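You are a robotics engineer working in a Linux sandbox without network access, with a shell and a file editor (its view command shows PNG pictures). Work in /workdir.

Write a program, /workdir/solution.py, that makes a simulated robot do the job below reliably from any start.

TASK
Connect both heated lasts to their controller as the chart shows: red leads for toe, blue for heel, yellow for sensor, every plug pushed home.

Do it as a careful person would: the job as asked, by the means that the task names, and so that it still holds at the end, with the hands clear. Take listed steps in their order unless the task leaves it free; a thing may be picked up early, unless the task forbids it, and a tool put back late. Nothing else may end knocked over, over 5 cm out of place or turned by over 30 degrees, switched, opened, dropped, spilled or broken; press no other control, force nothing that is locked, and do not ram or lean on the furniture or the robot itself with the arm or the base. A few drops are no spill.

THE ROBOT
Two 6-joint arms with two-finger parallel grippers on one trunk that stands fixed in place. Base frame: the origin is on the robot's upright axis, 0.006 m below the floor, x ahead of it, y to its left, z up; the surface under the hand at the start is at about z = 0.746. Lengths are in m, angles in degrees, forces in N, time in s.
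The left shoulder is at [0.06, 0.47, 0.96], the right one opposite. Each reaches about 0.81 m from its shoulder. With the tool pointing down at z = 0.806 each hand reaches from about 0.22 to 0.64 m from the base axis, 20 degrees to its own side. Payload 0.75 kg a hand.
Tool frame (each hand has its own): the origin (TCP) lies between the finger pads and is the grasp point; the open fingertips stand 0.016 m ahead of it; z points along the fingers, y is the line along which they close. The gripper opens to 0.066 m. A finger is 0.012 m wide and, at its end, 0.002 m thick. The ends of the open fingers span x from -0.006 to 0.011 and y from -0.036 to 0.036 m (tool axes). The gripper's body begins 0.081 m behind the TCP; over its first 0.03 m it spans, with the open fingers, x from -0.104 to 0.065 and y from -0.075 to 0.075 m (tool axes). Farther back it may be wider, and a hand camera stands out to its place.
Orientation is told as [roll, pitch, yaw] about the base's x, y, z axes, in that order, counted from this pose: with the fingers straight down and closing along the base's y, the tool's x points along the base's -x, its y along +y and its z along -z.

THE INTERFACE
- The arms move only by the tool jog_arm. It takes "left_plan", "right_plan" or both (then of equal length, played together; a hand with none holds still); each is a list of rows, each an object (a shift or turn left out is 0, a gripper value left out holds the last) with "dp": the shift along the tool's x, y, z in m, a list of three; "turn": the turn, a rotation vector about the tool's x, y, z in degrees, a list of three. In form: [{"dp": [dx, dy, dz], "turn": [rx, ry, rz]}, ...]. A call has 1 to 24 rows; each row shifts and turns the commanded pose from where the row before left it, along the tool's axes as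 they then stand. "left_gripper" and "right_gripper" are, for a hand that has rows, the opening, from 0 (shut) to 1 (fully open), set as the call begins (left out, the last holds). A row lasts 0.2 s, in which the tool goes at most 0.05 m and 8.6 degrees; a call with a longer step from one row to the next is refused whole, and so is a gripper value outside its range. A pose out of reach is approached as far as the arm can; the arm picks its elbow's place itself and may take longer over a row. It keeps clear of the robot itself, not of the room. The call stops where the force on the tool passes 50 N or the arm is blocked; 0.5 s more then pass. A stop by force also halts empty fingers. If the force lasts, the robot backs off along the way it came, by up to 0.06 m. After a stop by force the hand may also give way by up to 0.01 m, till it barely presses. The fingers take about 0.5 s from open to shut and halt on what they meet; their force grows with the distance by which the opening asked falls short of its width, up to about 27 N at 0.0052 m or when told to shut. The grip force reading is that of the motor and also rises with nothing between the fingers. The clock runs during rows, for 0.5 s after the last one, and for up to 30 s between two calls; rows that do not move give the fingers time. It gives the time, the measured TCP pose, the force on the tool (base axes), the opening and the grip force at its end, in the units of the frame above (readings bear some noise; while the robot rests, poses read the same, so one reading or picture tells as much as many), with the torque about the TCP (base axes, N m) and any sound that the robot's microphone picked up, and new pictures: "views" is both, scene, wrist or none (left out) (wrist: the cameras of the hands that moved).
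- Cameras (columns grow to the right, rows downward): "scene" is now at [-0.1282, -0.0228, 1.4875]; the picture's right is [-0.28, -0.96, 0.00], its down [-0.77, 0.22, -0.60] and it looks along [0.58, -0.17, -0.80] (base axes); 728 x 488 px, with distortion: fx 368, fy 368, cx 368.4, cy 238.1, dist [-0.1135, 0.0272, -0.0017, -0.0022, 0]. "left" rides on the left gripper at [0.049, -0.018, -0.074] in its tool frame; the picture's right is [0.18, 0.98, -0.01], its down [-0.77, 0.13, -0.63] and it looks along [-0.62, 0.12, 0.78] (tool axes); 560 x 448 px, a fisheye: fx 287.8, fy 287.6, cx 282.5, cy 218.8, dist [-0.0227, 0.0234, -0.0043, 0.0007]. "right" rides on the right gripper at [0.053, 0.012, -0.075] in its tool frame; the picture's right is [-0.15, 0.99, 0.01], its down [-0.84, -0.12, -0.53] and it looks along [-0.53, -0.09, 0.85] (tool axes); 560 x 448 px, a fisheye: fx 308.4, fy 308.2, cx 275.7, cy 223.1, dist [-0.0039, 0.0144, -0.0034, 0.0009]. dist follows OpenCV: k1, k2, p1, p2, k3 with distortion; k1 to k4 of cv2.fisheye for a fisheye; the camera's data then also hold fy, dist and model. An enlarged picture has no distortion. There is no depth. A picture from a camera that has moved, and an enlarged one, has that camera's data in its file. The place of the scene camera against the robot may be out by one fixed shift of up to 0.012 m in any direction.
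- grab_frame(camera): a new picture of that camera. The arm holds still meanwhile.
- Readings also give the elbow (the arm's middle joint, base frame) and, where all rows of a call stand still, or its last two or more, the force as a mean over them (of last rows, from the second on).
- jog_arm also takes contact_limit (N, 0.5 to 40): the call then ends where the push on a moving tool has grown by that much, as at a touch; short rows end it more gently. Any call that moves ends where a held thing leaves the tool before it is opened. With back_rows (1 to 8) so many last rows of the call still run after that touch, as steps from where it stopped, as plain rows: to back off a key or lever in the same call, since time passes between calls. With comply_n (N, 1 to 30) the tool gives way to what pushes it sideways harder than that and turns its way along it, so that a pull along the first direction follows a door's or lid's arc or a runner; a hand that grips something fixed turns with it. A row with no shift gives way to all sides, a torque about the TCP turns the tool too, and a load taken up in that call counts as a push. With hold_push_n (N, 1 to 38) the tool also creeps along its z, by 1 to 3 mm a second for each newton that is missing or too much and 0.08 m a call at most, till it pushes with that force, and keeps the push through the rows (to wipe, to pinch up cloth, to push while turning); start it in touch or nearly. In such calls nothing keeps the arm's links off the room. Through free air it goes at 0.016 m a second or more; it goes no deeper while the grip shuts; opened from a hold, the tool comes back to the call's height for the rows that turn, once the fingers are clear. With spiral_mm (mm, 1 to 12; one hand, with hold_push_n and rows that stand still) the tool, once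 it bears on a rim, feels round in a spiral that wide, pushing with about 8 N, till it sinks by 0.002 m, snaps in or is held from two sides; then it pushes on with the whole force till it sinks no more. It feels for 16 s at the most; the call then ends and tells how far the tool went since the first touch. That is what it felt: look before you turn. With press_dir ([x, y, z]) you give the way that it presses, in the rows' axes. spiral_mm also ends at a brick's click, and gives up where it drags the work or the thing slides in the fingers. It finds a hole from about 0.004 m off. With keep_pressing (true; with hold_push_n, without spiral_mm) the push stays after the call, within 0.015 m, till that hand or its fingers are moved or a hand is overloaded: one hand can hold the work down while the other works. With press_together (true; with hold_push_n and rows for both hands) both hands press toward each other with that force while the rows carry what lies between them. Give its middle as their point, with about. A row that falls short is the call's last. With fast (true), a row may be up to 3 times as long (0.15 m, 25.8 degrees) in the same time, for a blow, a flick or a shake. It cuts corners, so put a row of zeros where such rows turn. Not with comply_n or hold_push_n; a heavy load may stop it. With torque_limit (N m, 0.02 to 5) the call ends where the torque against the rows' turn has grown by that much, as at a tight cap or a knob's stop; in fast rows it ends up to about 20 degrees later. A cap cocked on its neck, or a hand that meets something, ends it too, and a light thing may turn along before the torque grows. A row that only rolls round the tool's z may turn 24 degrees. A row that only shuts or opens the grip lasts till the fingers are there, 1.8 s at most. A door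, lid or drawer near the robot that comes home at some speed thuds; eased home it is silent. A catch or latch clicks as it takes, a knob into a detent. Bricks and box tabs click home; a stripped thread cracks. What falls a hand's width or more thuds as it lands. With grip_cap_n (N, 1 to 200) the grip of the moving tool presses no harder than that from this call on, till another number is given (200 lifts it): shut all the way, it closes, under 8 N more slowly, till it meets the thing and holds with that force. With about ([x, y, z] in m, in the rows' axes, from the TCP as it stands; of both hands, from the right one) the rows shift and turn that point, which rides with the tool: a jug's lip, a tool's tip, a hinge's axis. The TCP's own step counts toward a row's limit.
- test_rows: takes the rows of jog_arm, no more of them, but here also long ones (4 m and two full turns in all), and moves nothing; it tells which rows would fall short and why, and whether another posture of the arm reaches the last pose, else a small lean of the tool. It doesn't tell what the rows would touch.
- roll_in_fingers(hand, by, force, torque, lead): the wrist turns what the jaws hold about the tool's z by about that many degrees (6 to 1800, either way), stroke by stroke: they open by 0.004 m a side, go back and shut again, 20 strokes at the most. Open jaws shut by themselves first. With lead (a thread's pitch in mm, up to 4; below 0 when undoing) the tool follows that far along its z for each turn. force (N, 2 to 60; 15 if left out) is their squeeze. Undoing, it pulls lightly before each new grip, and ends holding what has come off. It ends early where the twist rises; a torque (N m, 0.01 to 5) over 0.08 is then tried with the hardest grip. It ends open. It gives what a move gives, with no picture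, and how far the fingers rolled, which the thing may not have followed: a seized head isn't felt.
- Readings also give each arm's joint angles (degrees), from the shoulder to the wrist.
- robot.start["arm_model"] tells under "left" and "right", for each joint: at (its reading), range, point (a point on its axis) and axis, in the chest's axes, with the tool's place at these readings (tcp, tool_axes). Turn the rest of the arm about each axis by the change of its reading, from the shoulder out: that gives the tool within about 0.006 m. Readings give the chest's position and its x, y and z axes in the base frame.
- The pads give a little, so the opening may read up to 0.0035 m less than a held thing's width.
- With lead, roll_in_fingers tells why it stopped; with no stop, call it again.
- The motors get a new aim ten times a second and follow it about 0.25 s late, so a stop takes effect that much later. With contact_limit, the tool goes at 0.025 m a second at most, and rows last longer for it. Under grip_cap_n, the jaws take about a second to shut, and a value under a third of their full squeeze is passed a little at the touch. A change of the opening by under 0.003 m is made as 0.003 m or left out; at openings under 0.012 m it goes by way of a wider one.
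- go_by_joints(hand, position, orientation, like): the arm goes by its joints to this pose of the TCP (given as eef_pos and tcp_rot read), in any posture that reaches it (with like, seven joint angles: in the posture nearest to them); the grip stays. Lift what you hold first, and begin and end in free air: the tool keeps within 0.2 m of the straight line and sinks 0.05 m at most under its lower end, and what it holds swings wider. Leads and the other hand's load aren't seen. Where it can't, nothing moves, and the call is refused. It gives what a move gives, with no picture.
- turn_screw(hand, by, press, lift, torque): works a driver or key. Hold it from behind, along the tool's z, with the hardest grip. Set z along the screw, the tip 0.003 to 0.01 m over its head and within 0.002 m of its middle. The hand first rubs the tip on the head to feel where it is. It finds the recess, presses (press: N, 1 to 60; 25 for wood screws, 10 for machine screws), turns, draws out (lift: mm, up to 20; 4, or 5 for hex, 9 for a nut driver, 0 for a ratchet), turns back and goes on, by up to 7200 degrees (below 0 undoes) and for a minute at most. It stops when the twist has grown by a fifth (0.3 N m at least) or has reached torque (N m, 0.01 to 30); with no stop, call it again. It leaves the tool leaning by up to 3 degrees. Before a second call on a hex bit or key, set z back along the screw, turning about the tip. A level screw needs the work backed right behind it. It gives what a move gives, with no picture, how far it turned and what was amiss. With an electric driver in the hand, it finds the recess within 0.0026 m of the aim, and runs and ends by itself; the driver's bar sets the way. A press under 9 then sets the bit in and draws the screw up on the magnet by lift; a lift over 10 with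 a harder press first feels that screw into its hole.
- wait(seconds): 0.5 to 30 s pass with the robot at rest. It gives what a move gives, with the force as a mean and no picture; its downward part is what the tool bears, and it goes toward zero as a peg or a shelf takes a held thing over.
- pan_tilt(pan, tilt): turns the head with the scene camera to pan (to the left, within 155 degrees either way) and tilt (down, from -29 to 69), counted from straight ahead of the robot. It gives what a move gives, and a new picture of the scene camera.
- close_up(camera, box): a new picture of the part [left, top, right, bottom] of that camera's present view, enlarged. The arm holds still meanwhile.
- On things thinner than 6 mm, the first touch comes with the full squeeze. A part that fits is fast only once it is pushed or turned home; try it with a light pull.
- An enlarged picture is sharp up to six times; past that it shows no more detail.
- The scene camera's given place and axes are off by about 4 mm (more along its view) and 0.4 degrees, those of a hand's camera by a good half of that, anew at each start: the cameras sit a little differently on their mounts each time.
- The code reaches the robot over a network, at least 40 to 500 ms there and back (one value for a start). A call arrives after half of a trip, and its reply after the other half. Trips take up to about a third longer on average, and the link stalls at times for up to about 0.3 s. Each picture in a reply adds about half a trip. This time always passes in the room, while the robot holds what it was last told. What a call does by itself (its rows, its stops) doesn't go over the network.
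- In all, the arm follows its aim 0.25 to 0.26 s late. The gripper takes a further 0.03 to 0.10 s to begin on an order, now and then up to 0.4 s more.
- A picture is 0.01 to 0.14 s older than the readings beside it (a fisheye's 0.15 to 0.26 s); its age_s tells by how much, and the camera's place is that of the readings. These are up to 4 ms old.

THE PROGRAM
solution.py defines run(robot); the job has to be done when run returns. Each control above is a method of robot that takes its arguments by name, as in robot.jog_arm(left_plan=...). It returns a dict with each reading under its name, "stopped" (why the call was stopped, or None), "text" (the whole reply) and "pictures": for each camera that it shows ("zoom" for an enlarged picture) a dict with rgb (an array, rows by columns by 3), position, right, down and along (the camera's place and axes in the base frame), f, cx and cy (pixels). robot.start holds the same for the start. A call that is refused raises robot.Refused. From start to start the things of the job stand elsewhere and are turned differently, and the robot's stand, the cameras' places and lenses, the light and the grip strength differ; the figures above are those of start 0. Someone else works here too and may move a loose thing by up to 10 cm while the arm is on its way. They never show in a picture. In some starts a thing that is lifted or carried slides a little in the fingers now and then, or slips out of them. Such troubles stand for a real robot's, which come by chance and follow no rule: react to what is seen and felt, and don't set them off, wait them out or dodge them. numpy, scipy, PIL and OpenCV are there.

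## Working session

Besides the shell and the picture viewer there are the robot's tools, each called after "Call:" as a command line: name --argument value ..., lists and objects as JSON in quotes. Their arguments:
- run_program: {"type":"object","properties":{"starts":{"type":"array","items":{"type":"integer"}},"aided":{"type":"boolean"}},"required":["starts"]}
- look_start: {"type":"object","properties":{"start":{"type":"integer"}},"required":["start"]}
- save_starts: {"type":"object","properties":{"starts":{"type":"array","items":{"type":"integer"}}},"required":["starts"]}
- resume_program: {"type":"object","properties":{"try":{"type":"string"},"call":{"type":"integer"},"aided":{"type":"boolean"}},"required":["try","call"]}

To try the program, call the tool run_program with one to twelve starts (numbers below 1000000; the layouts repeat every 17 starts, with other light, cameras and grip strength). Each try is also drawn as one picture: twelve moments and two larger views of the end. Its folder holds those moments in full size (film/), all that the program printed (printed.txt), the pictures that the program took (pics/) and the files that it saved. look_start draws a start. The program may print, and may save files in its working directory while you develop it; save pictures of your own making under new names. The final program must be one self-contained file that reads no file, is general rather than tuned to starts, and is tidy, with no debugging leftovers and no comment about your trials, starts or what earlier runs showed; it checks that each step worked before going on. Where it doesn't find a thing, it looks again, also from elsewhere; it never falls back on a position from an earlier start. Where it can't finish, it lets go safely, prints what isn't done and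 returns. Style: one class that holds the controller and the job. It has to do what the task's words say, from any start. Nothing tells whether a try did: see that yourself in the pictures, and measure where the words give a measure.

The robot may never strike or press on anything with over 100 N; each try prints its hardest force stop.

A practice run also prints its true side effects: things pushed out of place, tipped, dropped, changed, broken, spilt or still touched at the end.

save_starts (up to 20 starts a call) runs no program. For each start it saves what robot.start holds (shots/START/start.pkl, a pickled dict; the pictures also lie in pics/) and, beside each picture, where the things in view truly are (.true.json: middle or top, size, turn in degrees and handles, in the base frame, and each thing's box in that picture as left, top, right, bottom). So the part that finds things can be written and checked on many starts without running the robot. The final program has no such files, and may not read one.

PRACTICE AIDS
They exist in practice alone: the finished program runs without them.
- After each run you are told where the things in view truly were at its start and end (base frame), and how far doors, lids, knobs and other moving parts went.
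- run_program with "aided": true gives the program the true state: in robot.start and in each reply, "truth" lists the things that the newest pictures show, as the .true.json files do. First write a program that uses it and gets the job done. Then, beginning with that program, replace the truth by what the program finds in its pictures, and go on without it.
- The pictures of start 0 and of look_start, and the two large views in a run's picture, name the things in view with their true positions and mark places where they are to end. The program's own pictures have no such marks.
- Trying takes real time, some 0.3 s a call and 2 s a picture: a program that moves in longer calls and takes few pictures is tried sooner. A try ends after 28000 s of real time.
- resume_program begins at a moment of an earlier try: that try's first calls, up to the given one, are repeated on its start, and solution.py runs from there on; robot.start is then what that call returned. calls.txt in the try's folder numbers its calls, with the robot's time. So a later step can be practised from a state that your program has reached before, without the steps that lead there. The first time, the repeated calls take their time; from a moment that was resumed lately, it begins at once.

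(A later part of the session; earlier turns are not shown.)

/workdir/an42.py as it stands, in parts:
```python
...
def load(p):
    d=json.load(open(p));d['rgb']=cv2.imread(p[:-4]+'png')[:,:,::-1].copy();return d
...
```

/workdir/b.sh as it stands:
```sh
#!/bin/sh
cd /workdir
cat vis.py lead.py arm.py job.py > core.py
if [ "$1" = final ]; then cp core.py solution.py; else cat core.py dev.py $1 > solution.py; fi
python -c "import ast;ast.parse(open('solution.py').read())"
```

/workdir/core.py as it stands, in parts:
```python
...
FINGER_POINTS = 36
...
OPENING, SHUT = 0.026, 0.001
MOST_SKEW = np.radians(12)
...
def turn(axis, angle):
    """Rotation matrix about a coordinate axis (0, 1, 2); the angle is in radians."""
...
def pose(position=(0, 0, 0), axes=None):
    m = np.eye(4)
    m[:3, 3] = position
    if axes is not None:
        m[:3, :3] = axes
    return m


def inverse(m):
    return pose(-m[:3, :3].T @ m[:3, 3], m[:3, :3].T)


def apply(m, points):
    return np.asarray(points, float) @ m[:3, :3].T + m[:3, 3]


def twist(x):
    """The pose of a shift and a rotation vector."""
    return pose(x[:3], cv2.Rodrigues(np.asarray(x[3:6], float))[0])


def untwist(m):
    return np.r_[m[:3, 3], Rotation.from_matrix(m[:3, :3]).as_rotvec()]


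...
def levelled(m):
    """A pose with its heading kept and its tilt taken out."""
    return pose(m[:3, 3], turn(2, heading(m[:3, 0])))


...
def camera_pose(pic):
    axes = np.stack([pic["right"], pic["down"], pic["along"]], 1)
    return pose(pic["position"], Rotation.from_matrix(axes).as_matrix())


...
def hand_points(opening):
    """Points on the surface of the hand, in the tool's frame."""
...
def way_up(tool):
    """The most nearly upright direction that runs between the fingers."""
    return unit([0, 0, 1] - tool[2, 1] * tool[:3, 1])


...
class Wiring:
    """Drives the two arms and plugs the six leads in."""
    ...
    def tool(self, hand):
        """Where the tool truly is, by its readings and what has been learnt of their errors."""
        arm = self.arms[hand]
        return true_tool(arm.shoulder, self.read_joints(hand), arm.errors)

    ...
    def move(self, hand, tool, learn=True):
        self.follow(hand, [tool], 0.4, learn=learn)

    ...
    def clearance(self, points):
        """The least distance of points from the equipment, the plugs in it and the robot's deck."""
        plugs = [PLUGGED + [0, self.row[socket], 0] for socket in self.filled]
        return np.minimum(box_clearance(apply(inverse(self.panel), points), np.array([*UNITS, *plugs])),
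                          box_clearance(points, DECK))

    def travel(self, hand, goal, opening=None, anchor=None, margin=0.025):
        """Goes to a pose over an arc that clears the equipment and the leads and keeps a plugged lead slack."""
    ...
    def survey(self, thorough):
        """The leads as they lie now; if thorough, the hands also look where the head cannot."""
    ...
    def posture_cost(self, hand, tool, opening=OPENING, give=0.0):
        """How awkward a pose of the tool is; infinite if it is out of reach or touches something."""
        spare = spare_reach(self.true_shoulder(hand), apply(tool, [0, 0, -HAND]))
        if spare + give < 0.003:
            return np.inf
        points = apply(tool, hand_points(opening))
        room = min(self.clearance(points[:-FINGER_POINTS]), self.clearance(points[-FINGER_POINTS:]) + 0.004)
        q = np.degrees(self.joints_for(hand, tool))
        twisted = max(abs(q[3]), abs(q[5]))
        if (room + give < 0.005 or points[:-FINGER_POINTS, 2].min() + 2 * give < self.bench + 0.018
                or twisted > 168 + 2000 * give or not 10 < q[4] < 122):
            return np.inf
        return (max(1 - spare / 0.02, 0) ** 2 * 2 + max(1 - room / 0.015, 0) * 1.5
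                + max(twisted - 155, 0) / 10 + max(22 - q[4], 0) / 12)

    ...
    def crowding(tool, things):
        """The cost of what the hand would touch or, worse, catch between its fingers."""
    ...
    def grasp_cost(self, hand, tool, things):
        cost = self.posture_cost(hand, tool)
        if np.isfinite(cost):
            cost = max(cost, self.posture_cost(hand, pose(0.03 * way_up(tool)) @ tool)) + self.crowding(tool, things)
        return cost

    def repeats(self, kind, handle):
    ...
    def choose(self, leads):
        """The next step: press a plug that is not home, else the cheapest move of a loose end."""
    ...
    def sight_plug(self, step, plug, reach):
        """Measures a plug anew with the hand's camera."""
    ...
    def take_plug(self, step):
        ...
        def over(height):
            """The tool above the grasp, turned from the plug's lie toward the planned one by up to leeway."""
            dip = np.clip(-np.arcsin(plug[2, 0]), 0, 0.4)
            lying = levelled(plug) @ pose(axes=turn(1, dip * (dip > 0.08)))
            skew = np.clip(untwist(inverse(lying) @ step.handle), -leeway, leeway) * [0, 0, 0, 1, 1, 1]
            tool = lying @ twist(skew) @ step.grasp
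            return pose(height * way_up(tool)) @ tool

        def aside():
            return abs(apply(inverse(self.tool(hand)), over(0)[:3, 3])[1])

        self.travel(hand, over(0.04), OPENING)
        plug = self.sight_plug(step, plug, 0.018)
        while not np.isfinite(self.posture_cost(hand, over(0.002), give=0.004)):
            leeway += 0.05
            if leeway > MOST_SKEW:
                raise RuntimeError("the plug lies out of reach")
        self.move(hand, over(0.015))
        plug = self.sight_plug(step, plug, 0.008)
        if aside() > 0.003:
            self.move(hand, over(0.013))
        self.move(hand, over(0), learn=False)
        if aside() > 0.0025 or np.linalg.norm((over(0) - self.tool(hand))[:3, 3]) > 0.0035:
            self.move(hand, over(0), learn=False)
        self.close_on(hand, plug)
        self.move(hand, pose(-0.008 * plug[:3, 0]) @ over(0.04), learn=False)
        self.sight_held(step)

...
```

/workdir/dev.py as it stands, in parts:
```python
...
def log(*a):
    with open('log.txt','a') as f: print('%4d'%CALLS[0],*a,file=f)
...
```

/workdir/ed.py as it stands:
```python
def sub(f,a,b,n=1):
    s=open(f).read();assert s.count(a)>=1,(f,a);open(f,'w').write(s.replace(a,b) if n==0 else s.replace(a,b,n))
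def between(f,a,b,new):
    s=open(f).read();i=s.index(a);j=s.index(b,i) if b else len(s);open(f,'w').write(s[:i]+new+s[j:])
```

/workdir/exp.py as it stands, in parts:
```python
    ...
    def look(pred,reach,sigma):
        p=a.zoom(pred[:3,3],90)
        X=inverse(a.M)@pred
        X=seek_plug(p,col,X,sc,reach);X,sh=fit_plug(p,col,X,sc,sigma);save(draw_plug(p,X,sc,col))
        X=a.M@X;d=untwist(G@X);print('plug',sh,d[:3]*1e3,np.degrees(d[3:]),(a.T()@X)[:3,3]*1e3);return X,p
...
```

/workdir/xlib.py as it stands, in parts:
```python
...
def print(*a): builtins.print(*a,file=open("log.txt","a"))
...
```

View /workdir/runs/058_start346/film.png

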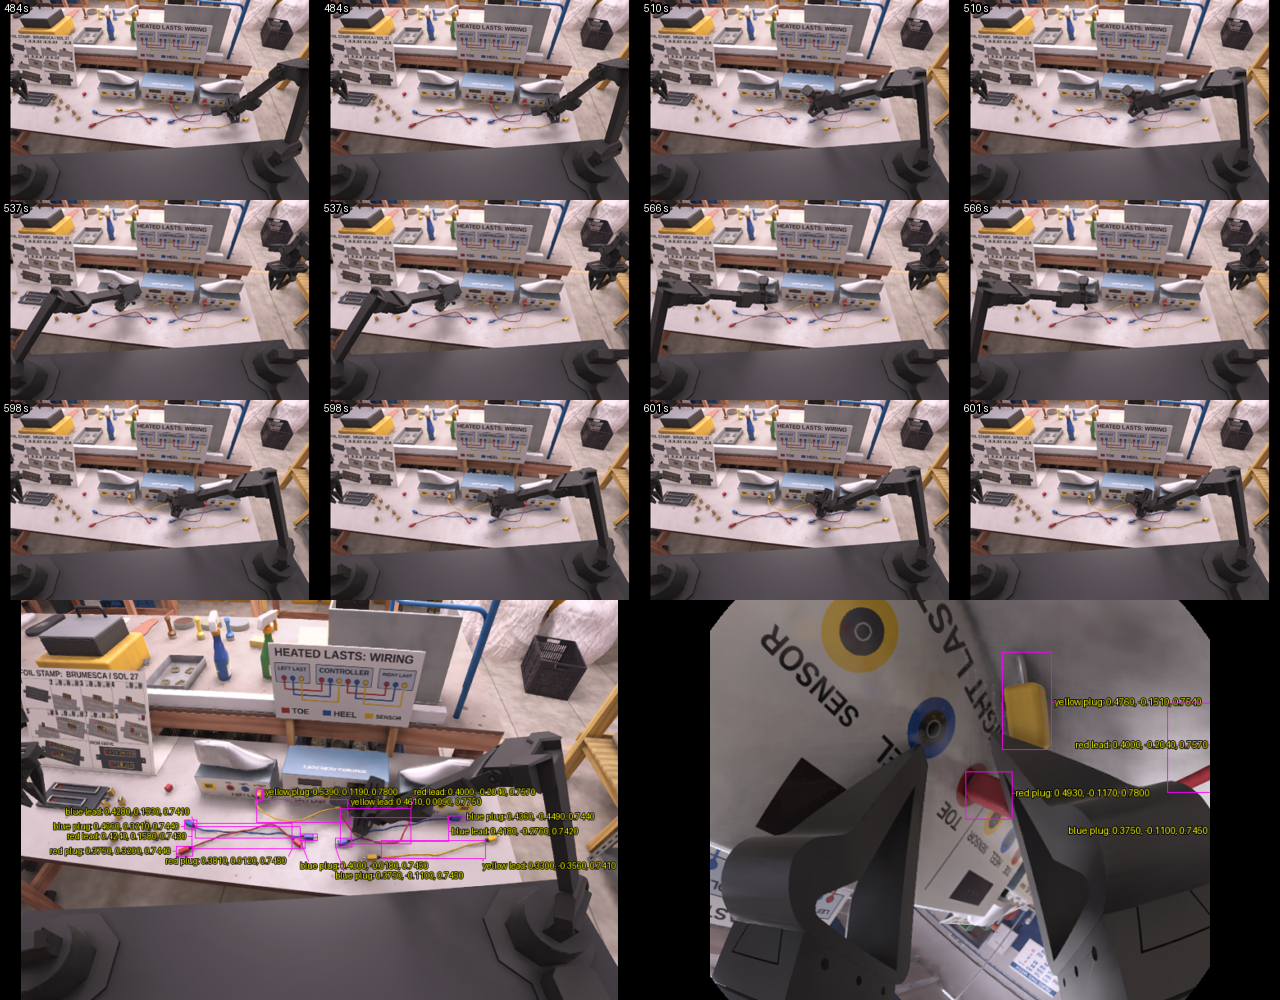

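```bash
cd /workdir; cat > an44.py <<'E'
import glob,pickle,re,numpy as np
from core import *
np.set_printoptions(suppress=True,precision=1,linewidth=200)
n=0
for R in sorted(glob.glob('runs/0[345]*_start*')):
    if R[5:8] not in('034','041','043','046','047','051'): continue
    S=sorted(glob.glob(R+'/s????.pkl'));T=pickle.load(open(S[-1],'rb'))['tried']
    B=re.split(r'\n(?= *\d+ STEP)',open(R+'/log.txt').read())[1:]
    for i,(b,st) in enumerate(zip(B,T)):
        if st.kind not in('direct','shift'): continue
        c=int(b.split()[0]);d=pickle.load(open([s for s in S if int(s[-8:-4])<=c][-1],'rb'));w=Wiring.__new__(Wiring);w.__dict__.update(d)
        if not isinstance(w.filled,dict): w.filled={k:0 for k in w.filled}
        plug=st.handle;out=[]
        for l in b.splitlines():
            if re.match(r' *\d+   plug ',l):
                _,p,r=re.findall(r'\[([^\]]*)\]',l);plug=plug@twist(np.r_[np.array(p.split(),float)/1e3,np.radians(np.array(r.split(),float))])
                dip=np.clip(-np.arcsin(plug[2,0]),0,.4);t=levelled(plug)@pose(axes=turn(1,dip*(dip>.08)))@st.grasp;t=pose(.002*way_up(t))@t
                P=apply(t,hand_points(OPENING));out.append((w.clearance(P[-FINGER_POINTS:])*1e3,w.clearance(P[:-FINGER_POINTS])*1e3,w.posture_cost(st.hand,t,give=.004)))
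        n+=1;out=np.array(out)
        if len(out) and (out[:,0].min()<1 or not np.isfinite(out[:,2]).all()): print(R[5:],c,st.kind,*out,re.findall(r'SETBACK (.{0,50})',b))
print(n)
E
python an44.py
```

```text
034_start248 37 direct [32.6 -2.3  inf] [32.9 -2.   inf] []
034_start248 64 direct [6.3 7.9 inf] [6.  7.7 inf] []
034_start258 107 direct [11.8  0.3  inf] [11.7  0.4  inf] []
034_start259 514 shift [ 0.7 18.3  1. ] [ 0.7 18.5  1. ] []
034_start260 191 shift [0.8 6.8 1.4] [0.7 6.6 1.4] []
041_start275 38 direct [13.7  1.9  1.3] [13.   0.4  inf] []
041_start282 381 direct [17.9 35.2  inf] [17.4 34.8  inf] ["the fingers did not close on the plug's sides"]
043_start299 183 direct [-2.1 36.1  1.3] [-1.5 35.8  1.2] []
046_start312 85 direct [14.5 -0.7  inf] [14.6 -0.8  inf] []
047_start337 82 direct [38.2 -0.2  inf] [37.9 -0.4  inf] []
927
```

```bash
cd /workdir; python - <<'E'
from ed import *
sub('job.py','''        self.travel(hand, over(0.04), OPENING)
        plug = self.sight_plug(step, plug, 0.018)
        while not np.isfinite(self.posture_cost(hand, over(0.002), give=0.004)):
            leeway += 0.05
            if leeway > MOST_SKEW:
                raise RuntimeError("the plug lies out of reach")
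        self.move(hand, over(0.015))
        plug = self.sight_plug(step, plug, 0.008)
''','''        def look(reach):
            """Measures the plug anew and checks that the hand can come down on it."""
            nonlocal plug, leeway
            plug = self.sight_plug(step, plug, reach)
            while not all(np.isfinite(self.posture_cost(hand, over(up), give=0.004)) for up in (0.002, 0.008, 0.014)):
                leeway += 0.05
                if leeway > MOST_SKEW:
                    raise RuntimeError("the plug lies out of reach")

        self.travel(hand, over(0.04), OPENING)
        look(0.018)
        self.move(hand, over(0.015))
        look(0.008)
''')
sub('job.py','''        room = min(self.clearance(points[:-FINGER_POINTS]), self.clearance(points[-FINGER_POINTS:]) + 0.004)
''','''        body, finger_room = points[:-FINGER_POINTS], self.clearance(points[-FINGER_POINTS:])
        room = min(self.clearance(body), finger_room + 0.004)
''')
sub('job.py','''        if (room + give < 0.005 or points[:-FINGER_POINTS, 2].min() + 2 * give < self.bench + 0.018
''','''        if (finger_room < 0 or room + give < 0.005 or body[:, 2].min() + 2 * give < self.bench + 0.018
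''')
E
./b.sh; awk 'length>120' core.py; cat > an45.py <<'E'
import glob,pickle,json,numpy as np,cv2,sys
from core import *
np.set_printoptions(suppress=True,precision=1,linewidth=200)
def load(n):
    p='runs/049_start346/pics/%d_zoom.'%n;d=json.load(open(p+'json'));d['rgb']=cv2.imread(p+'png')[:,:,::-1].copy();return d
def mm(T): d=untwist(T);return '%s %s'%(d[:3]*1e3,Rotation.from_matrix(T[:3,:3]).as_euler('xyz',degrees=True))
for sv,zs,home,so in ((300,(303,305),{2,6,9},5),(557,(581,583),{1,2,4,5,6,8,9},10)):
    d=pickle.load(open(sorted(glob.glob('runs/051_start346/s*.pkl'))[0],'rb'));w=Wiring.__new__(Wiring);w.__dict__.update(d)
    w.filled={k:0 for k in home};w.home=set(home);w.rolls=dict(w.filled)
    w.bench_pictures=lambda:[load(n) for n in (sv-1,sv,sv+1)]
    L=w.survey(False);st=w.choose(L);print(st.kind,st.hand,st.socket,st.cost,mm(inverse(w.panel)@st.handle),mm(st.grasp))
    if st.kind not in('shift','direct'): continue
    plug=st.handle
    for z,reach in zip(zs,(.018,.008)):
        pic=load(z);w.read_pose=lambda h:camera_pose(pic)@inverse(w.arms[h].mount);w.look_at=lambda *a:pic
        plug=w.sight_plug(st,plug,reach);dip=np.clip(-np.arcsin(plug[2,0]),0,.4);t=levelled(plug)@pose(axes=turn(1,dip*(dip>.08)))@st.grasp
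        print(' tool',mm(inverse(w.panel)@w.tool(st.hand)),'plug',mm(inverse(w.panel)@plug),'goal',mm(inverse(w.panel)@t),[round(w.clearance(apply(pose(u*way_up(t))@t,hand_points(OPENING)))*1e3,1) for u in (.002,.008,.014,.03)])
E
python an45.py
```

```text
shift right 5 6.117278266656166 [-20.3 -65.  -33. ] [   0.     0.  -102.3] [ 6.1 -8.2 16.4] [ 147.1  -12.7 -171.9]
 tool [-50.3 -62.8  15.2] [-147.1   12.3  -94.4] plug [-31.8 -60.7 -20.6] [-39.2   9.  -92.8] goal [-40.4 -68.9  -5.4] [145.7 -21.6  95.7] [np.float64(19.9), np.float64(23.0), np.float64(26.1), np.float64(31.3)]
 tool [-43.4 -55.7   2.5] [-147.2   12.3  -94.8] plug [-27.2 -57.7 -26.7] [-65.1  39.7 -64.6] goal [-29.5 -72.1 -14. ] [143.3 -35.3 125.1] [np.float64(-17.9), np.float64(-15.1), np.float64(-12.9), np.float64(-4.6)]
direct right 10 5.593886133292738 [ -17.9 -259.7  -33. ] [  0.    0.  -37.3] [-8.3 -2.1 12. ] [167.   39.3 171.7]
 tool [ -30.7 -261.    16.8] [167.6  39.4 134.9] plug [ -17.8 -258.4  -35.3] [ -1.4   0.6 -41.3] goal [ -25.4 -254.5  -23.3] [167.   39.3 130.4] [np.float64(3.8), np.float64(-1.2), np.float64(-4.8), np.float64(7.2)]
 tool [ -29.7 -257.5   -9.5] [167.7  39.4 131.3] plug [ -18.  -259.1  -35.8] [  0.    0.4 -39.6] goal [ -25.7 -255.5  -23.8] [167.   39.3 132.1] [np.float64(4.1), np.float64(-0.8), np.float64(-4.6), np.float64(7.7)]
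```

```bash
cd /workdir; python - <<'E'
from ed import *
sub('job.py','''        cost = self.posture_cost(hand, tool)
        if np.isfinite(cost):
            cost = max(cost, self.posture_cost(hand, pose(0.03 * way_up(tool)) @ tool)) + self.crowding(tool, things)
        return cost
''','''        """The cost of coming down to a grasp among these things."""
        cost = 0
        for up in (0, 0.012, 0.03):
            cost = max(cost, self.posture_cost(hand, pose(up * way_up(tool)) @ tool))
            if not np.isfinite(cost):
                return cost
        return cost + self.crowding(tool, things)
''')
E
./b.sh; awk 'length>120' core.py; cp core.py v/core_v31.py
```

```text
(no output)
```

Call:
run_program --starts '[352,353,354,355,356,357,358,359,360,361,362,363]'

```text
start 352: the program ran to its end; ended at 924 s after 502 calls; force stops 1, the hardest at 50 N; side effects: none; picture: runs/059_start352/film.png
truly, at the start (base frame, m): red lead middle [0.301, 0.153, 0.731]; red plug middle [0.388, 0.286, 0.738], turned -111.0 degrees; red plug middle [0.32, 0.0, 0.738], turned -53.0 degrees; blue lead middle [0.491, 0.138, 0.736]; blue plug middle [0.605, 0.267, 0.738], turned -174.0 degrees; blue plug middle [0.42, -0.014, 0.738], turned -10.0 degrees; yellow lead middle [0.516, 0.185, 0.734]; yellow plug middle [0.562, 0.35, 0.738], turned -132.0 degrees; yellow plug middle [0.501, 0.016, 0.738], turned -109.0 degrees; red lead middle [0.366, -0.29, 0.734]; red plug middle [0.424, -0.126, 0.738], turned -91.0 degrees; red plug middle [0.298, -0.447, 0.738], turned -132.0 degrees; blue lead middle [0.334, -0.215, 0.734]; blue plug middle [0.405, -0.056, 0.738], turned -86.0 degrees; blue plug middle [0.282, -0.381, 0.738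], turned -119.0 degrees; yellow lead middle [0.444, -0.338, 0.734]
truly, at the end (base frame, m): red lead middle [0.502, 0.138, 0.763]; red plug middle [0.603, 0.206, 0.774], turned -41.0 degrees; red plug middle [0.555, 0.018, 0.774], turned -98.0 degrees; blue lead middle [0.488, 0.086, 0.758]; blue plug middle [0.591, 0.161, 0.774], turned -24.0 degrees; blue plug middle [0.543, -0.027, 0.774], turned 76.0 degrees; yellow lead middle [0.476, 0.042, 0.761]; yellow plug middle [0.581, 0.116, 0.774], turned -8.0 degrees; yellow plug middle [0.534, -0.072, 0.774], turned 76.0 degrees; red lead middle [0.416, -0.192, 0.762]; red plug middle [0.52, -0.116, 0.775], turned 177.0 degrees; red plug middle [0.471, -0.304, 0.774], turned 155.0 degrees; blue lead middle [0.404, -0.233, 0.762]; blue plug middle [0.507, -0.161, 0.774], turned 5.0 degrees; blue plug middle [0.459, -0.348, 0.774], turned 99.0 degrees; yellow lead middle [0.394, -0.282, 0.757]
All twelve plugs are home.

start 353: the program ran to its end; ended at 756 s after 405 calls; force stops 0; side effects: none; picture: runs/059_start353/film.png
truly, at the start (base frame, m): red lead middle [0.367, 0.243, 0.752]; red plug middle [0.339, 0.387, 0.756], turned -48.0 degrees; red plug middle [0.283, 0.103, 0.756], turned -120.0 degrees; blue lead middle [0.499, 0.34, 0.752]; blue plug middle [0.519, 0.504, 0.756], turned -116.0 degrees; blue plug middle [0.522, 0.172, 0.756], turned -140.0 degrees; yellow lead middle [0.421, 0.252, 0.752]; yellow plug middle [0.444, 0.427, 0.756], turned -156.0 degrees; yellow plug middle [0.422, 0.077, 0.756], turned -95.0 degrees; red lead middle [0.386, -0.129, 0.752]; red plug middle [0.456, 0.029, 0.756], turned -107.0 degrees; red plug middle [0.332, -0.294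, 0.756], turned -111.0 degrees; blue lead middle [0.397, -0.269, 0.752]; blue plug middle [0.442, -0.104, 0.756], turned -65.0 degrees; blue plug middle [0.409, -0.438, 0.756], turned -130.0 degrees; yellow lead middle [0.318, -0.173, 0.752]
truly, at the end (base frame, m): red lead middle [0.457, 0.236, 0.779]; red plug middle [0.546, 0.331, 0.792], turned -91.0 degrees; red plug middle [0.529, 0.139, 0.793], turned 33.0 degrees; blue lead middle [0.453, 0.195, 0.775]; blue plug middle [0.541, 0.284, 0.793], turned 50.0 degrees; blue plug middle [0.525, 0.092, 0.793], turned -166.0 degrees; yellow lead middle [0.448, 0.144, 0.777]; yellow plug middle [0.54, 0.236, 0.793], turned 48.0 degrees; yellow plug middle [0.523, 0.045, 0.793], turned -176.0 degrees; red lead middle [0.426, -0.088, 0.779]; red plug middle [0.516, -0.002, 0.793], turned 82.0 degrees; red plug middle [0.498, -0.193, 0.793], turned 140.0 degrees; blue lead middle [0.421, -0.138, 0.777]; blue plug middle [0.511, -0.048, 0.793], turned 79.0 degrees; blue plug middle [0.494, -0.24, 0.793], turned 97.0 degrees; yellow lead middle [0.416, -0.184, 0.781]
All twelve plugs are home.

start 354: the program ran to its end; ended at 796 s after 419 calls; force stops 0; side effects: none; picture: runs/059_start354/film.png
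truly, at the start (base frame, m): red lead middle [0.354, 0.197, 0.737]; red plug middle [0.405, 0.363, 0.741], turned -96.0 degrees; red plug middle [0.312, 0.027, 0.741], turned -125.0 degrees; blue lead middle [0.479, 0.158, 0.739]; blue plug middle [0.52, 0.319, 0.742], turned -123.0 degrees; blue plug middle [0.513, -0.007, 0.741], turned -147.0 degrees; yellow lead middle [0.469, 0.296, 0.737]; yellow plug middle [0.428, 0.466, 0.741], turned -34.0 degrees; yellow plug middle [0.513, 0.129, 0.741], turned -133.0 degrees; red lead middle [0.352, -0.193, 0.741]; red plug middle [0.302, -0.032, 0.741], turned -74.0 degrees; red plug middle [0.316, -0.352, 0.741], turned -128.0 degrees; blue lead middle [0.487, -0.25, 0.737]; blue plug middle [0.452, -0.082, 0.741], turned -51.0 degrees; blue plug middle [0.484, -0.423, 0.741], turned -110.0 degrees; yellow lead middle [0.362, -0.245, 0.737]
truly, at the end (base frame, m): red lead middle [0.458, 0.212, 0.765]; red plug middle [0.538, 0.311, 0.776], turned 51.0 degrees; red plug middle [0.541, 0.116, 0.777], turned -29.0 degrees; blue lead middle [0.459, 0.167, 0.761]; blue plug middle [0.538, 0.266, 0.776], turned 43.0 degrees; blue plug middle [0.541, 0.07, 0.776], turned -163.0 degrees; yellow lead middle [0.459, 0.122, 0.763]; yellow plug middle [0.541, 0.22, 0.776], turned 69.0 degrees; yellow plug middle [0.544, 0.025, 0.776], turned -170.0 degrees; red lead middle [0.462, -0.119, 0.764]; red plug middle [0.543, -0.021, 0.776], turned 12.0 degrees; red plug middle [0.545, -0.216, 0.776], turned 180.0 degrees; blue lead middle [0.464, -0.165, 0.761]; blue plug middle [0.543, -0.067, 0.777], turned 99.0 degrees; blue plug middle [0.545, -0.262, 0.776], turned 155.0 degrees; yellow lead middle [0.465, -0.208,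 0.762]
All twelve plugs are home.

start 355: the program ran to its end; ended at 753 s after 399 calls; force stops 0; side effects: none; picture: runs/059_start355/film.png
truly, at the start (base frame, m): red lead middle [0.219, 0.033, 0.752]; red plug middle [0.217, 0.185, 0.757], turned 48.0 degrees; red plug middle [0.321, -0.088, 0.757], turned -39.0 degrees; blue lead middle [0.452, 0.166, 0.753]; blue plug middle [0.357, 0.303, 0.757], turned -49.0 degrees; blue plug middle [0.467, 0.0, 0.757], turned -99.0 degrees; yellow lead middle [0.412, -0.01, 0.753]; yellow plug middle [0.408, 0.166, 0.757], turned -41.0 degrees; yellow plug middle [0.477, -0.159, 0.757], turned -78.0 degrees; red lead middle [0.413, -0.299, 0.753]; red plug middle [0.357, -0.136, 0.757], turned -82.0 degrees; red plug middle [0.472, -0.457, 0.757], turned -65.0 degrees; blue lead middle [0.532, -0.353, 0.753]; blue plug middle [0.448, -0.21, 0.757], turned -47.0 degrees; blue plug middle [0.565, -0.524, 0.757], turned -97.0 degrees; yellow lead middle [0.355, -0.379, 0.753]
truly, at the end (base frame, m): red lead middle [0.393, 0.081, 0.781]; red plug middle [0.45, 0.193, 0.794], turned 77.0 degrees; red plug middle [0.497, 0.009, 0.794], turned -113.0 degrees; blue lead middle [0.407, 0.032, 0.779]; blue plug middle [0.462, 0.146, 0.794], turned 39.0 degrees; blue plug middle [0.511, -0.037, 0.794], turned -83.0 degrees; yellow lead middle [0.418, -0.009, 0.777]; yellow plug middle [0.477, 0.101, 0.794], turned 48.0 degrees; yellow plug middle [0.524, -0.083, 0.794], turned -139.0 degrees; red lead middle [0.479, -0.241, 0.777]; red plug middle [0.535, -0.13, 0.794], turned 21.0 degrees; red plug middle [0.583, -0.314, 0.794], turned -76.0 degrees; blue lead middle [0.493, -0.289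, 0.775]; blue plug middle [0.547, -0.176, 0.794], turned 59.0 degrees; blue plug middle [0.596, -0.36, 0.794], turned 105.0 degrees; yellow lead middle [0.504, -0.335, 0.778]
All twelve plugs are home.

start 356: the program ran to its end; ended at 874 s after 443 calls; force stops 0; side effects: none; picture: runs/059_start356/film.png
truly, at the start (base frame, m): red lead middle [0.427, 0.166, 0.739]; red plug middle [0.476, 0.319, 0.743], turned -103.0 degrees; red plug middle [0.469, 0.005, 0.743], turned -88.0 degrees; blue lead middle [0.505, 0.054, 0.739]; blue plug middle [0.515, 0.229, 0.743], turned -39.0 degrees; blue plug middle [0.485, -0.119, 0.743], turned -123.0 degrees; yellow lead middle [0.289, 0.112, 0.739]; yellow plug middle [0.354, 0.258, 0.743], turned -88.0 degrees; yellow plug middle [0.349, -0.017, 0.743], turned -72.0 degrees; red lead middle [0.358, -0.216, 0.74]; red plug middle [0.363, -0.058, 0.743], turned 172.0 degrees; red plug middle [0.423, -0.349, 0.743], turned 23.0 degrees; blue lead middle [0.483, -0.241, 0.739]; blue plug middle [0.42, -0.089, 0.743], turned -32.0 degrees; blue plug middle [0.448, -0.399, 0.743], turned -146.0 degrees; yellow lead middle [0.351, -0.347, 0.741]
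truly, at the end (base frame, m): red lead middle [0.46, 0.103, 0.765]; red plug middle [0.548, 0.195, 0.778], turned -29.0 degrees; red plug middle [0.534, -0.001, 0.778], turned 100.0 degrees; blue lead middle [0.458, 0.059, 0.763]; blue plug middle [0.544, 0.149, 0.778], turned -40.0 degrees; blue plug middle [0.531, -0.046, 0.778], turned 86.0 degrees; yellow lead middle [0.453, 0.009, 0.768]; yellow plug middle [0.544, 0.104, 0.778], turned -82.0 degrees; yellow plug middle [0.53, -0.091, 0.778], turned -142.0 degrees; red lead middle [0.439, -0.233, 0.767]; red plug middle [0.524, -0.137, 0.778], turned 38.0 degrees; red plug middle [0.509, -0.332, 0.778], turned 141.0 degrees; blue lead middle [0.434, -0.274, 0.76]; blue plug middle [0.521, -0.182, 0.778], turned 36.0 degrees; blue plug middle [0.506, -0.377, 0.778], turned 178.0 degrees; yellow lead middle [0.431, -0.316, 0.761]
All twelve plugs are home.

start 357: the program ran to its end; ended at 903 s after 473 calls; force stops 1, the hardest at 50 N; side effects: none; picture: runs/059_start357/film.png
truly, at the start (base frame, m): red lead middle [0.375, 0.096, 0.749]; red plug middle [0.36, 0.268, 0.753], turned -61.0 degrees; red plug middle [0.325, -0.065, 0.753], turned -114.0 degrees; blue lead middle [0.534, 0.135, 0.749]; blue plug middle [0.522, 0.311, 0.753], turned -75.0 degrees; blue plug middle [0.55, -0.04, 0.753], turned -109.0 degrees; yellow lead middle [0.502, 0.05, 0.751]; yellow plug middle [0.489, 0.215, 0.754], turned -57.0 degrees; yellow plug middle [0.431, -0.109, 0.753], turned 149.0 degrees; red lead middle [0.433, -0.396, 0.749]; red plug middle [0.468, -0.239, 0.754], turned -126.0 degrees; red plug middle [0.484, -0.555, 0.753], turned -77.0 degrees; blue lead middle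 [0.463, -0.31, 0.749]; blue plug middle [0.349, -0.178, 0.753], turned -35.0 degrees; blue plug middle [0.562, -0.454, 0.753], turned -110.0 degrees; yellow lead middle [0.342, -0.408, 0.749]
truly, at the end (base frame, m): red lead middle [0.454, 0.083, 0.777]; red plug middle [0.528, 0.184, 0.791], turned 49.0 degrees; red plug middle [0.545, -0.005, 0.791], turned 96.0 degrees; blue lead middle [0.458, 0.035, 0.774]; blue plug middle [0.532, 0.136, 0.79], turned 10.0 degrees; blue plug middle [0.549, -0.053, 0.791], turned 115.0 degrees; yellow lead middle [0.464, -0.01, 0.771]; yellow plug middle [0.539, 0.089, 0.791], turned 16.0 degrees; yellow plug middle [0.555, -0.1, 0.791], turned -152.0 degrees; red lead middle [0.487, -0.261, 0.772]; red plug middle [0.557, -0.148, 0.791], turned -85.0 degrees; red plug middle [0.572, -0.338, 0.791], turned -85.0 degrees; blue lead middle [0.489, -0.291, 0.768]; blue plug middle [0.561, -0.196, 0.791], turned -33.0 degrees; blue plug middle [0.576, -0.385, 0.79], turned -92.0 degrees; yellow lead middle [0.489, -0.343, 0.777]
All twelve plugs are home.

start 358: the program ran to its end; ended at 870 s after 434 calls; force stops 0; side effects: none; picture: runs/059_start358/film.png
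truly, at the start (base frame, m): red lead middle [0.288, 0.091, 0.749]; red plug middle [0.343, 0.239, 0.751], turned -124.0 degrees; red plug middle [0.334, -0.067, 0.751], turned -103.0 degrees; blue lead middle [0.296, 0.102, 0.748]; blue plug middle [0.219, 0.257, 0.751], turned -57.0 degrees; blue plug middle [0.356, -0.062, 0.751], turned -112.0 degrees; yellow lead middle [0.459, 0.199, 0.748]; yellow plug middle [0.411, 0.368, 0.751], turned -96.0 degrees; yellow plug middle [0.482, 0.031, 0.751], turned -92.0 degrees; red lead middle [0.447, -0.225, 0.748]; red plug middle [0.456, -0.052, 0.751], turned -76.0 degrees; red plug middle [0.441, -0.399, 0.751], turned -119.0 degrees; blue lead middle [0.508, -0.313, 0.748]; blue plug middle [0.495, -0.141, 0.751], turned -63.0 degrees; blue plug middle [0.561, -0.477, 0.751], turned -104.0 degrees; yellow lead middle [0.368, -0.344, 0.748]
truly, at the end (base frame, m): red lead middle [0.41, 0.15, 0.77]; red plug middle [0.468, 0.262, 0.785], turned 31.0 degrees; red plug middle [0.508, 0.07, 0.786], turned 168.0 degrees; blue lead middle [0.419, 0.106, 0.773]; blue plug middle [0.478, 0.22, 0.786], turned 40.0 degrees; blue plug middle [0.517, 0.026, 0.786], turned -84.0 degrees; yellow lead middle [0.43, 0.064, 0.765]; yellow plug middle [0.488, 0.176, 0.786], turned 91.0 degrees; yellow plug middle [0.528, -0.018, 0.786], turned 103.0 degrees; red lead middle [0.474, -0.174, 0.771]; red plug middle [0.534, -0.062, 0.786], turned 17.0 degrees; red plug middle [0.571, -0.256, 0.786], turned -145.0 degrees; blue lead middle [0.484, -0.218, 0.77]; blue plug middle [0.543, -0.106, 0.786], turned -79.0 degrees; blue plug middle [0.581, -0.299, 0.786], turned -81.0 degrees; yellow lead middle [0.491, -0.262, 0.774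]
All twelve plugs are home.

start 359: the program ran to its end; ended at 728 s after 392 calls; force stops 0; side effects: none; picture: runs/059_start359/film.png
truly, at the start (base frame, m): red lead middle [0.387, 0.125, 0.753]; red plug middle [0.402, 0.29, 0.756], turned -77.0 degrees; red plug middle [0.3, -0.022, 0.756], turned -129.0 degrees; blue lead middle [0.354, 0.104, 0.752]; blue plug middle [0.367, 0.277, 0.756], turned -57.0 degrees; blue plug middle [0.335, -0.065, 0.756], turned -115.0 degrees; yellow lead middle [0.494, 0.026, 0.752]; yellow plug middle [0.477, 0.202, 0.756], turned -89.0 degrees; yellow plug middle [0.502, -0.15, 0.756], turned -127.0 degrees; red lead middle [0.386, -0.235, 0.752]; red plug middle [0.394, -0.063, 0.756], turned -66.0 degrees; red plug middle [0.325, -0.395, 0.756], turned -163.0 degrees; blue lead middle [0.384, -0.366, 0.752]; blue plug middle [0.441, -0.2, 0.756], turned -93.0 degrees; blue plug middle [0.329, -0.532, 0.756], turned -125.0 degrees; yellow lead middle [0.267, -0.322, 0.752]
truly, at the end (base frame, m): red lead middle [0.487, 0.079, 0.775]; red plug middle [0.587, 0.159, 0.792], turned -36.0 degrees; red plug middle [0.547, -0.03, 0.792], turned 82.0 degrees; blue lead middle [0.478, 0.037, 0.777]; blue plug middle [0.577, 0.113, 0.792], turned -47.0 degrees; blue plug middle [0.538, -0.075, 0.792], turned 78.0 degrees; yellow lead middle [0.468, -0.01, 0.773]; yellow plug middle [0.569, 0.067, 0.792], turned -48.0 degrees; yellow plug middle [0.53, -0.122, 0.792], turned -157.0 degrees; red lead middle [0.418, -0.245, 0.778]; red plug middle [0.518, -0.167, 0.792], turned 112.0 degrees; red plug middle [0.478, -0.356, 0.792], turned 128.0 degrees; blue lead middle [0.409, -0.29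, 0.776]; blue plug middle [0.508, -0.213, 0.792], turned 43.0 degrees; blue plug middle [0.468, -0.401, 0.792], turned 153.0 degrees; yellow lead middle [0.398, -0.334, 0.78]
All twelve plugs are home.

start 360: the program ran to its end; ended at 826 s after 401 calls; force stops 0; side effects: none; picture: runs/059_start360/film.png
truly, at the start (base frame, m): red lead middle [0.357, 0.1, 0.749]; red plug middle [0.403, 0.254, 0.752], turned -178.0 degrees; red plug middle [0.333, -0.066, 0.752], turned 5.0 degrees; blue lead middle [0.215, 0.141, 0.748]; blue plug middle [0.207, 0.311, 0.752], turned -93.0 degrees; blue plug middle [0.258, -0.025, 0.752], turned -119.0 degrees; yellow lead middle [0.38, 0.172, 0.749]; yellow plug middle [0.298, 0.325, 0.752], turned -151.0 degrees; yellow plug middle [0.393, 0.004, 0.752], turned -32.0 degrees; red lead middle [0.479, -0.359, 0.748]; red plug middle [0.478, -0.188, 0.752], turned -103.0 degrees; red plug middle [0.532, -0.518, 0.752], turned -96.0 degrees; blue lead middle [0.403, -0.253, 0.748]; blue plug middle [0.433, -0.096, 0.752], turned -86.0 degrees; blue plug middle [0.468, -0.405, 0.752], turned -82.0 degrees; yellow lead middle [0.383, -0.348, 0.748]
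truly, at the end (base frame, m): red lead middle [0.36, 0.145, 0.771]; red plug middle [0.42, 0.254, 0.787], turned 42.0 degrees; red plug middle [0.45, 0.06, 0.787], turned -154.0 degrees; blue lead middle [0.361, 0.104, 0.774]; blue plug middle [0.426, 0.21, 0.787], turned 0.0 degrees; blue plug middle [0.456, 0.015, 0.787], turned -100.0 degrees; yellow lead middle [0.374, 0.065, 0.769]; yellow plug middle [0.436, 0.165, 0.787], turned -58.0 degrees; yellow plug middle [0.465, -0.03, 0.787], turned -81.0 degrees; red lead middle [0.406, -0.179, 0.77]; red plug middle [0.468, -0.075, 0.786], turned 17.0 degrees; red plug middle [0.497, -0.269, 0.787], turned 133.0 degrees; blue lead middle [0.412, -0.226, 0.769]; blue plug middle [0.476, -0.119, 0.787], turned -83.0 degrees; blue plug middle [0.503, -0.314, 0.787], turned -80.0 degrees; yellow lead middle [0.418, -0.269, 0.769]
All twelve plugs are home.

start 361: the program ran to its end; ended at 831 s after 442 calls; force stops 0; side effects: none; picture: runs/059_start361/film.png
truly, at the start (base frame, m): red lead middle [0.361, 0.079, 0.734]; red plug middle [0.44, 0.227, 0.738], turned -97.0 degrees; red plug middle [0.364, -0.087, 0.738], turned -141.0 degrees; blue lead middle [0.481, 0.101, 0.734]; blue plug middle [0.548, 0.262, 0.738], turned -116.0 degrees; blue plug middle [0.435, -0.067, 0.738], turned -108.0 degrees; yellow lead middle [0.575, 0.009, 0.734]; yellow plug middle [0.58, 0.176, 0.738], turned -66.0 degrees; yellow plug middle [0.515, -0.156, 0.738], turned -103.0 degrees; red lead middle [0.407, -0.393, 0.734]; red plug middle [0.506, -0.264, 0.738], turned -118.0 degrees; red plug middle [0.397, -0.559, 0.738], turned -112.0 degrees; blue lead middle [0.356, -0.356,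 0.736]; blue plug middle [0.483, -0.246, 0.738], turned -169.0 degrees; blue plug middle [0.295, -0.513, 0.738], turned 139.0 degrees; yellow lead middle [0.353, -0.409, 0.734]
truly, at the end (base frame, m): red lead middle [0.526, 0.035, 0.764]; red plug middle [0.626, 0.111, 0.776], turned -13.0 degrees; red plug middle [0.591, -0.075, 0.776], turned -101.0 degrees; blue lead middle [0.518, -0.013, 0.763]; blue plug middle [0.618, 0.064, 0.776], turned -35.0 degrees; blue plug middle [0.582, -0.122, 0.776], turned -106.0 degrees; yellow lead middle [0.509, -0.062, 0.761]; yellow plug middle [0.61, 0.017, 0.776], turned 78.0 degrees; yellow plug middle [0.575, -0.17, 0.776], turned -115.0 degrees; red lead middle [0.465, -0.294, 0.76]; red plug middle [0.563, -0.217, 0.776], turned 38.0 degrees; red plug middle [0.527, -0.403, 0.776], turned 114.0 degrees; blue lead middle [0.456, -0.342, 0.758]; blue plug middle [0.554, -0.264, 0.776], turned 68.0 degrees; blue plug middle [0.518, -0.45, 0.776], turned 109.0 degrees; yellow lead middle [0.446, -0.386, 0.761]
All twelve plugs are home.

start 362: the program ran to its end; ended at 934 s after 438 calls; force stops 0; side effects: none; picture: runs/059_start362/film.png
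truly, at the start (base frame, m): red lead middle [0.434, 0.083, 0.741]; red plug middle [0.464, 0.251, 0.742], turned -160.0 degrees; red plug middle [0.443, -0.088, 0.742], turned -1.0 degrees; blue lead middle [0.406, 0.211, 0.74]; blue plug middle [0.267, 0.291, 0.742], turned -38.0 degrees; blue plug middle [0.483, 0.063, 0.742], turned -75.0 degrees; yellow lead middle [0.507, 0.078, 0.738]; yellow plug middle [0.494, 0.252, 0.742], turned -5.0 degrees; yellow plug middle [0.523, -0.088, 0.742], turned -143.0 degrees; red lead middle [0.541, -0.293, 0.738]; red plug middle [0.513, -0.123, 0.742], turned -70.0 degrees; red plug middle [0.571, -0.465, 0.742], turned -104.0 degrees; blue lead middle [0.397, -0.232, 0.738]; blue plug middle [0.341, -0.075, 0.742], turned -36.0 degrees; blue plug middle [0.498, -0.346, 0.742], turned -29.0 degrees; yellow lead middle [0.491, -0.29, 0.745]
truly, at the end (base frame, m): red lead middle [0.432, 0.118, 0.763]; red plug middle [0.495, 0.226, 0.777], turned 60.0 degrees; red plug middle [0.528, 0.033, 0.777], turned -81.0 degrees; blue lead middle [0.441, 0.067, 0.759]; blue plug middle [0.502, 0.181, 0.777], turned 14.0 degrees; blue plug middle [0.534, -0.012, 0.777], turned 112.0 degrees; yellow lead middle [0.45, 0.035, 0.763]; yellow plug middle [0.512, 0.137, 0.777], turned 31.0 degrees; yellow plug middle [0.545, -0.056, 0.777], turned -92.0 degrees; red lead middle [0.486, -0.212, 0.765]; red plug middle [0.55, -0.102, 0.777], turned -80.0 degrees; red plug middle [0.581, -0.295, 0.777], turned -81.0 degrees; blue lead middle [0.492, -0.254, 0.765]; blue plug middle [0.557, -0.146, 0.777], turned 31.0 degrees; blue plug middle [0.588, -0.34, 0.777], turned -80.0 degrees; yellow lead middle [0.5, -0.301, 0.761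]
All twelve plugs are home.

start 363: the program ran to its end; ended at 837 s after 428 calls; force stops 0; side effects: none; picture: runs/059_start363/film.png
truly, at the start (base frame, m): red lead middle [0.427, 0.153, 0.743]; red plug middle [0.377, 0.313, 0.744], turned -67.0 degrees; red plug middle [0.375, 0.025, 0.745], turned -152.0 degrees; blue lead middle [0.426, 0.152, 0.741]; blue plug middle [0.463, 0.32, 0.744], turned -72.0 degrees; blue plug middle [0.401, -0.019, 0.745], turned -105.0 degrees; yellow lead middle [0.49, 0.094, 0.741]; yellow plug middle [0.458, 0.263, 0.744], turned 132.0 degrees; yellow plug middle [0.467, -0.075, 0.744], turned -139.0 degrees; red lead middle [0.35, -0.236, 0.741]; red plug middle [0.412, -0.08, 0.744], turned -91.0 degrees; red plug middle [0.384, -0.387, 0.744], turned -92.0 degrees; blue lead middle [0.446, -0.33, 0.741]; blue plug middle [0.437, -0.161, 0.745], turned -49.0 degrees; blue plug middle [0.421, -0.502, 0.744], turned -172.0 degrees; yellow lead middle [0.325, -0.358, 0.741]
truly, at the end (base frame, m): red lead middle [0.456, 0.131, 0.765]; red plug middle [0.553, 0.21, 0.78], turned -37.0 degrees; red plug middle [0.519, 0.019, 0.78], turned 131.0 degrees; blue lead middle [0.448, 0.083, 0.767]; blue plug middle [0.545, 0.165, 0.78], turned -37.0 degrees; blue plug middle [0.51, -0.027, 0.78], turned 112.0 degrees; yellow lead middle [0.441, 0.035, 0.762]; yellow plug middle [0.539, 0.119, 0.78], turned 47.0 degrees; yellow plug middle [0.504, -0.072, 0.78], turned 81.0 degrees; red lead middle [0.396, -0.199, 0.767]; red plug middle [0.494, -0.117, 0.78], turned -1.0 degrees; red plug middle [0.457, -0.308, 0.78], turned 130.0 degrees; blue lead middle [0.388, -0.249, 0.77];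 blue plug middle [0.485, -0.163, 0.78], turned -100.0 degrees; blue plug middle [0.45, -0.354, 0.781], turned -100.0 degrees; yellow lead middle [0.382, -0.287, 0.767]
All twelve plugs are home.
```

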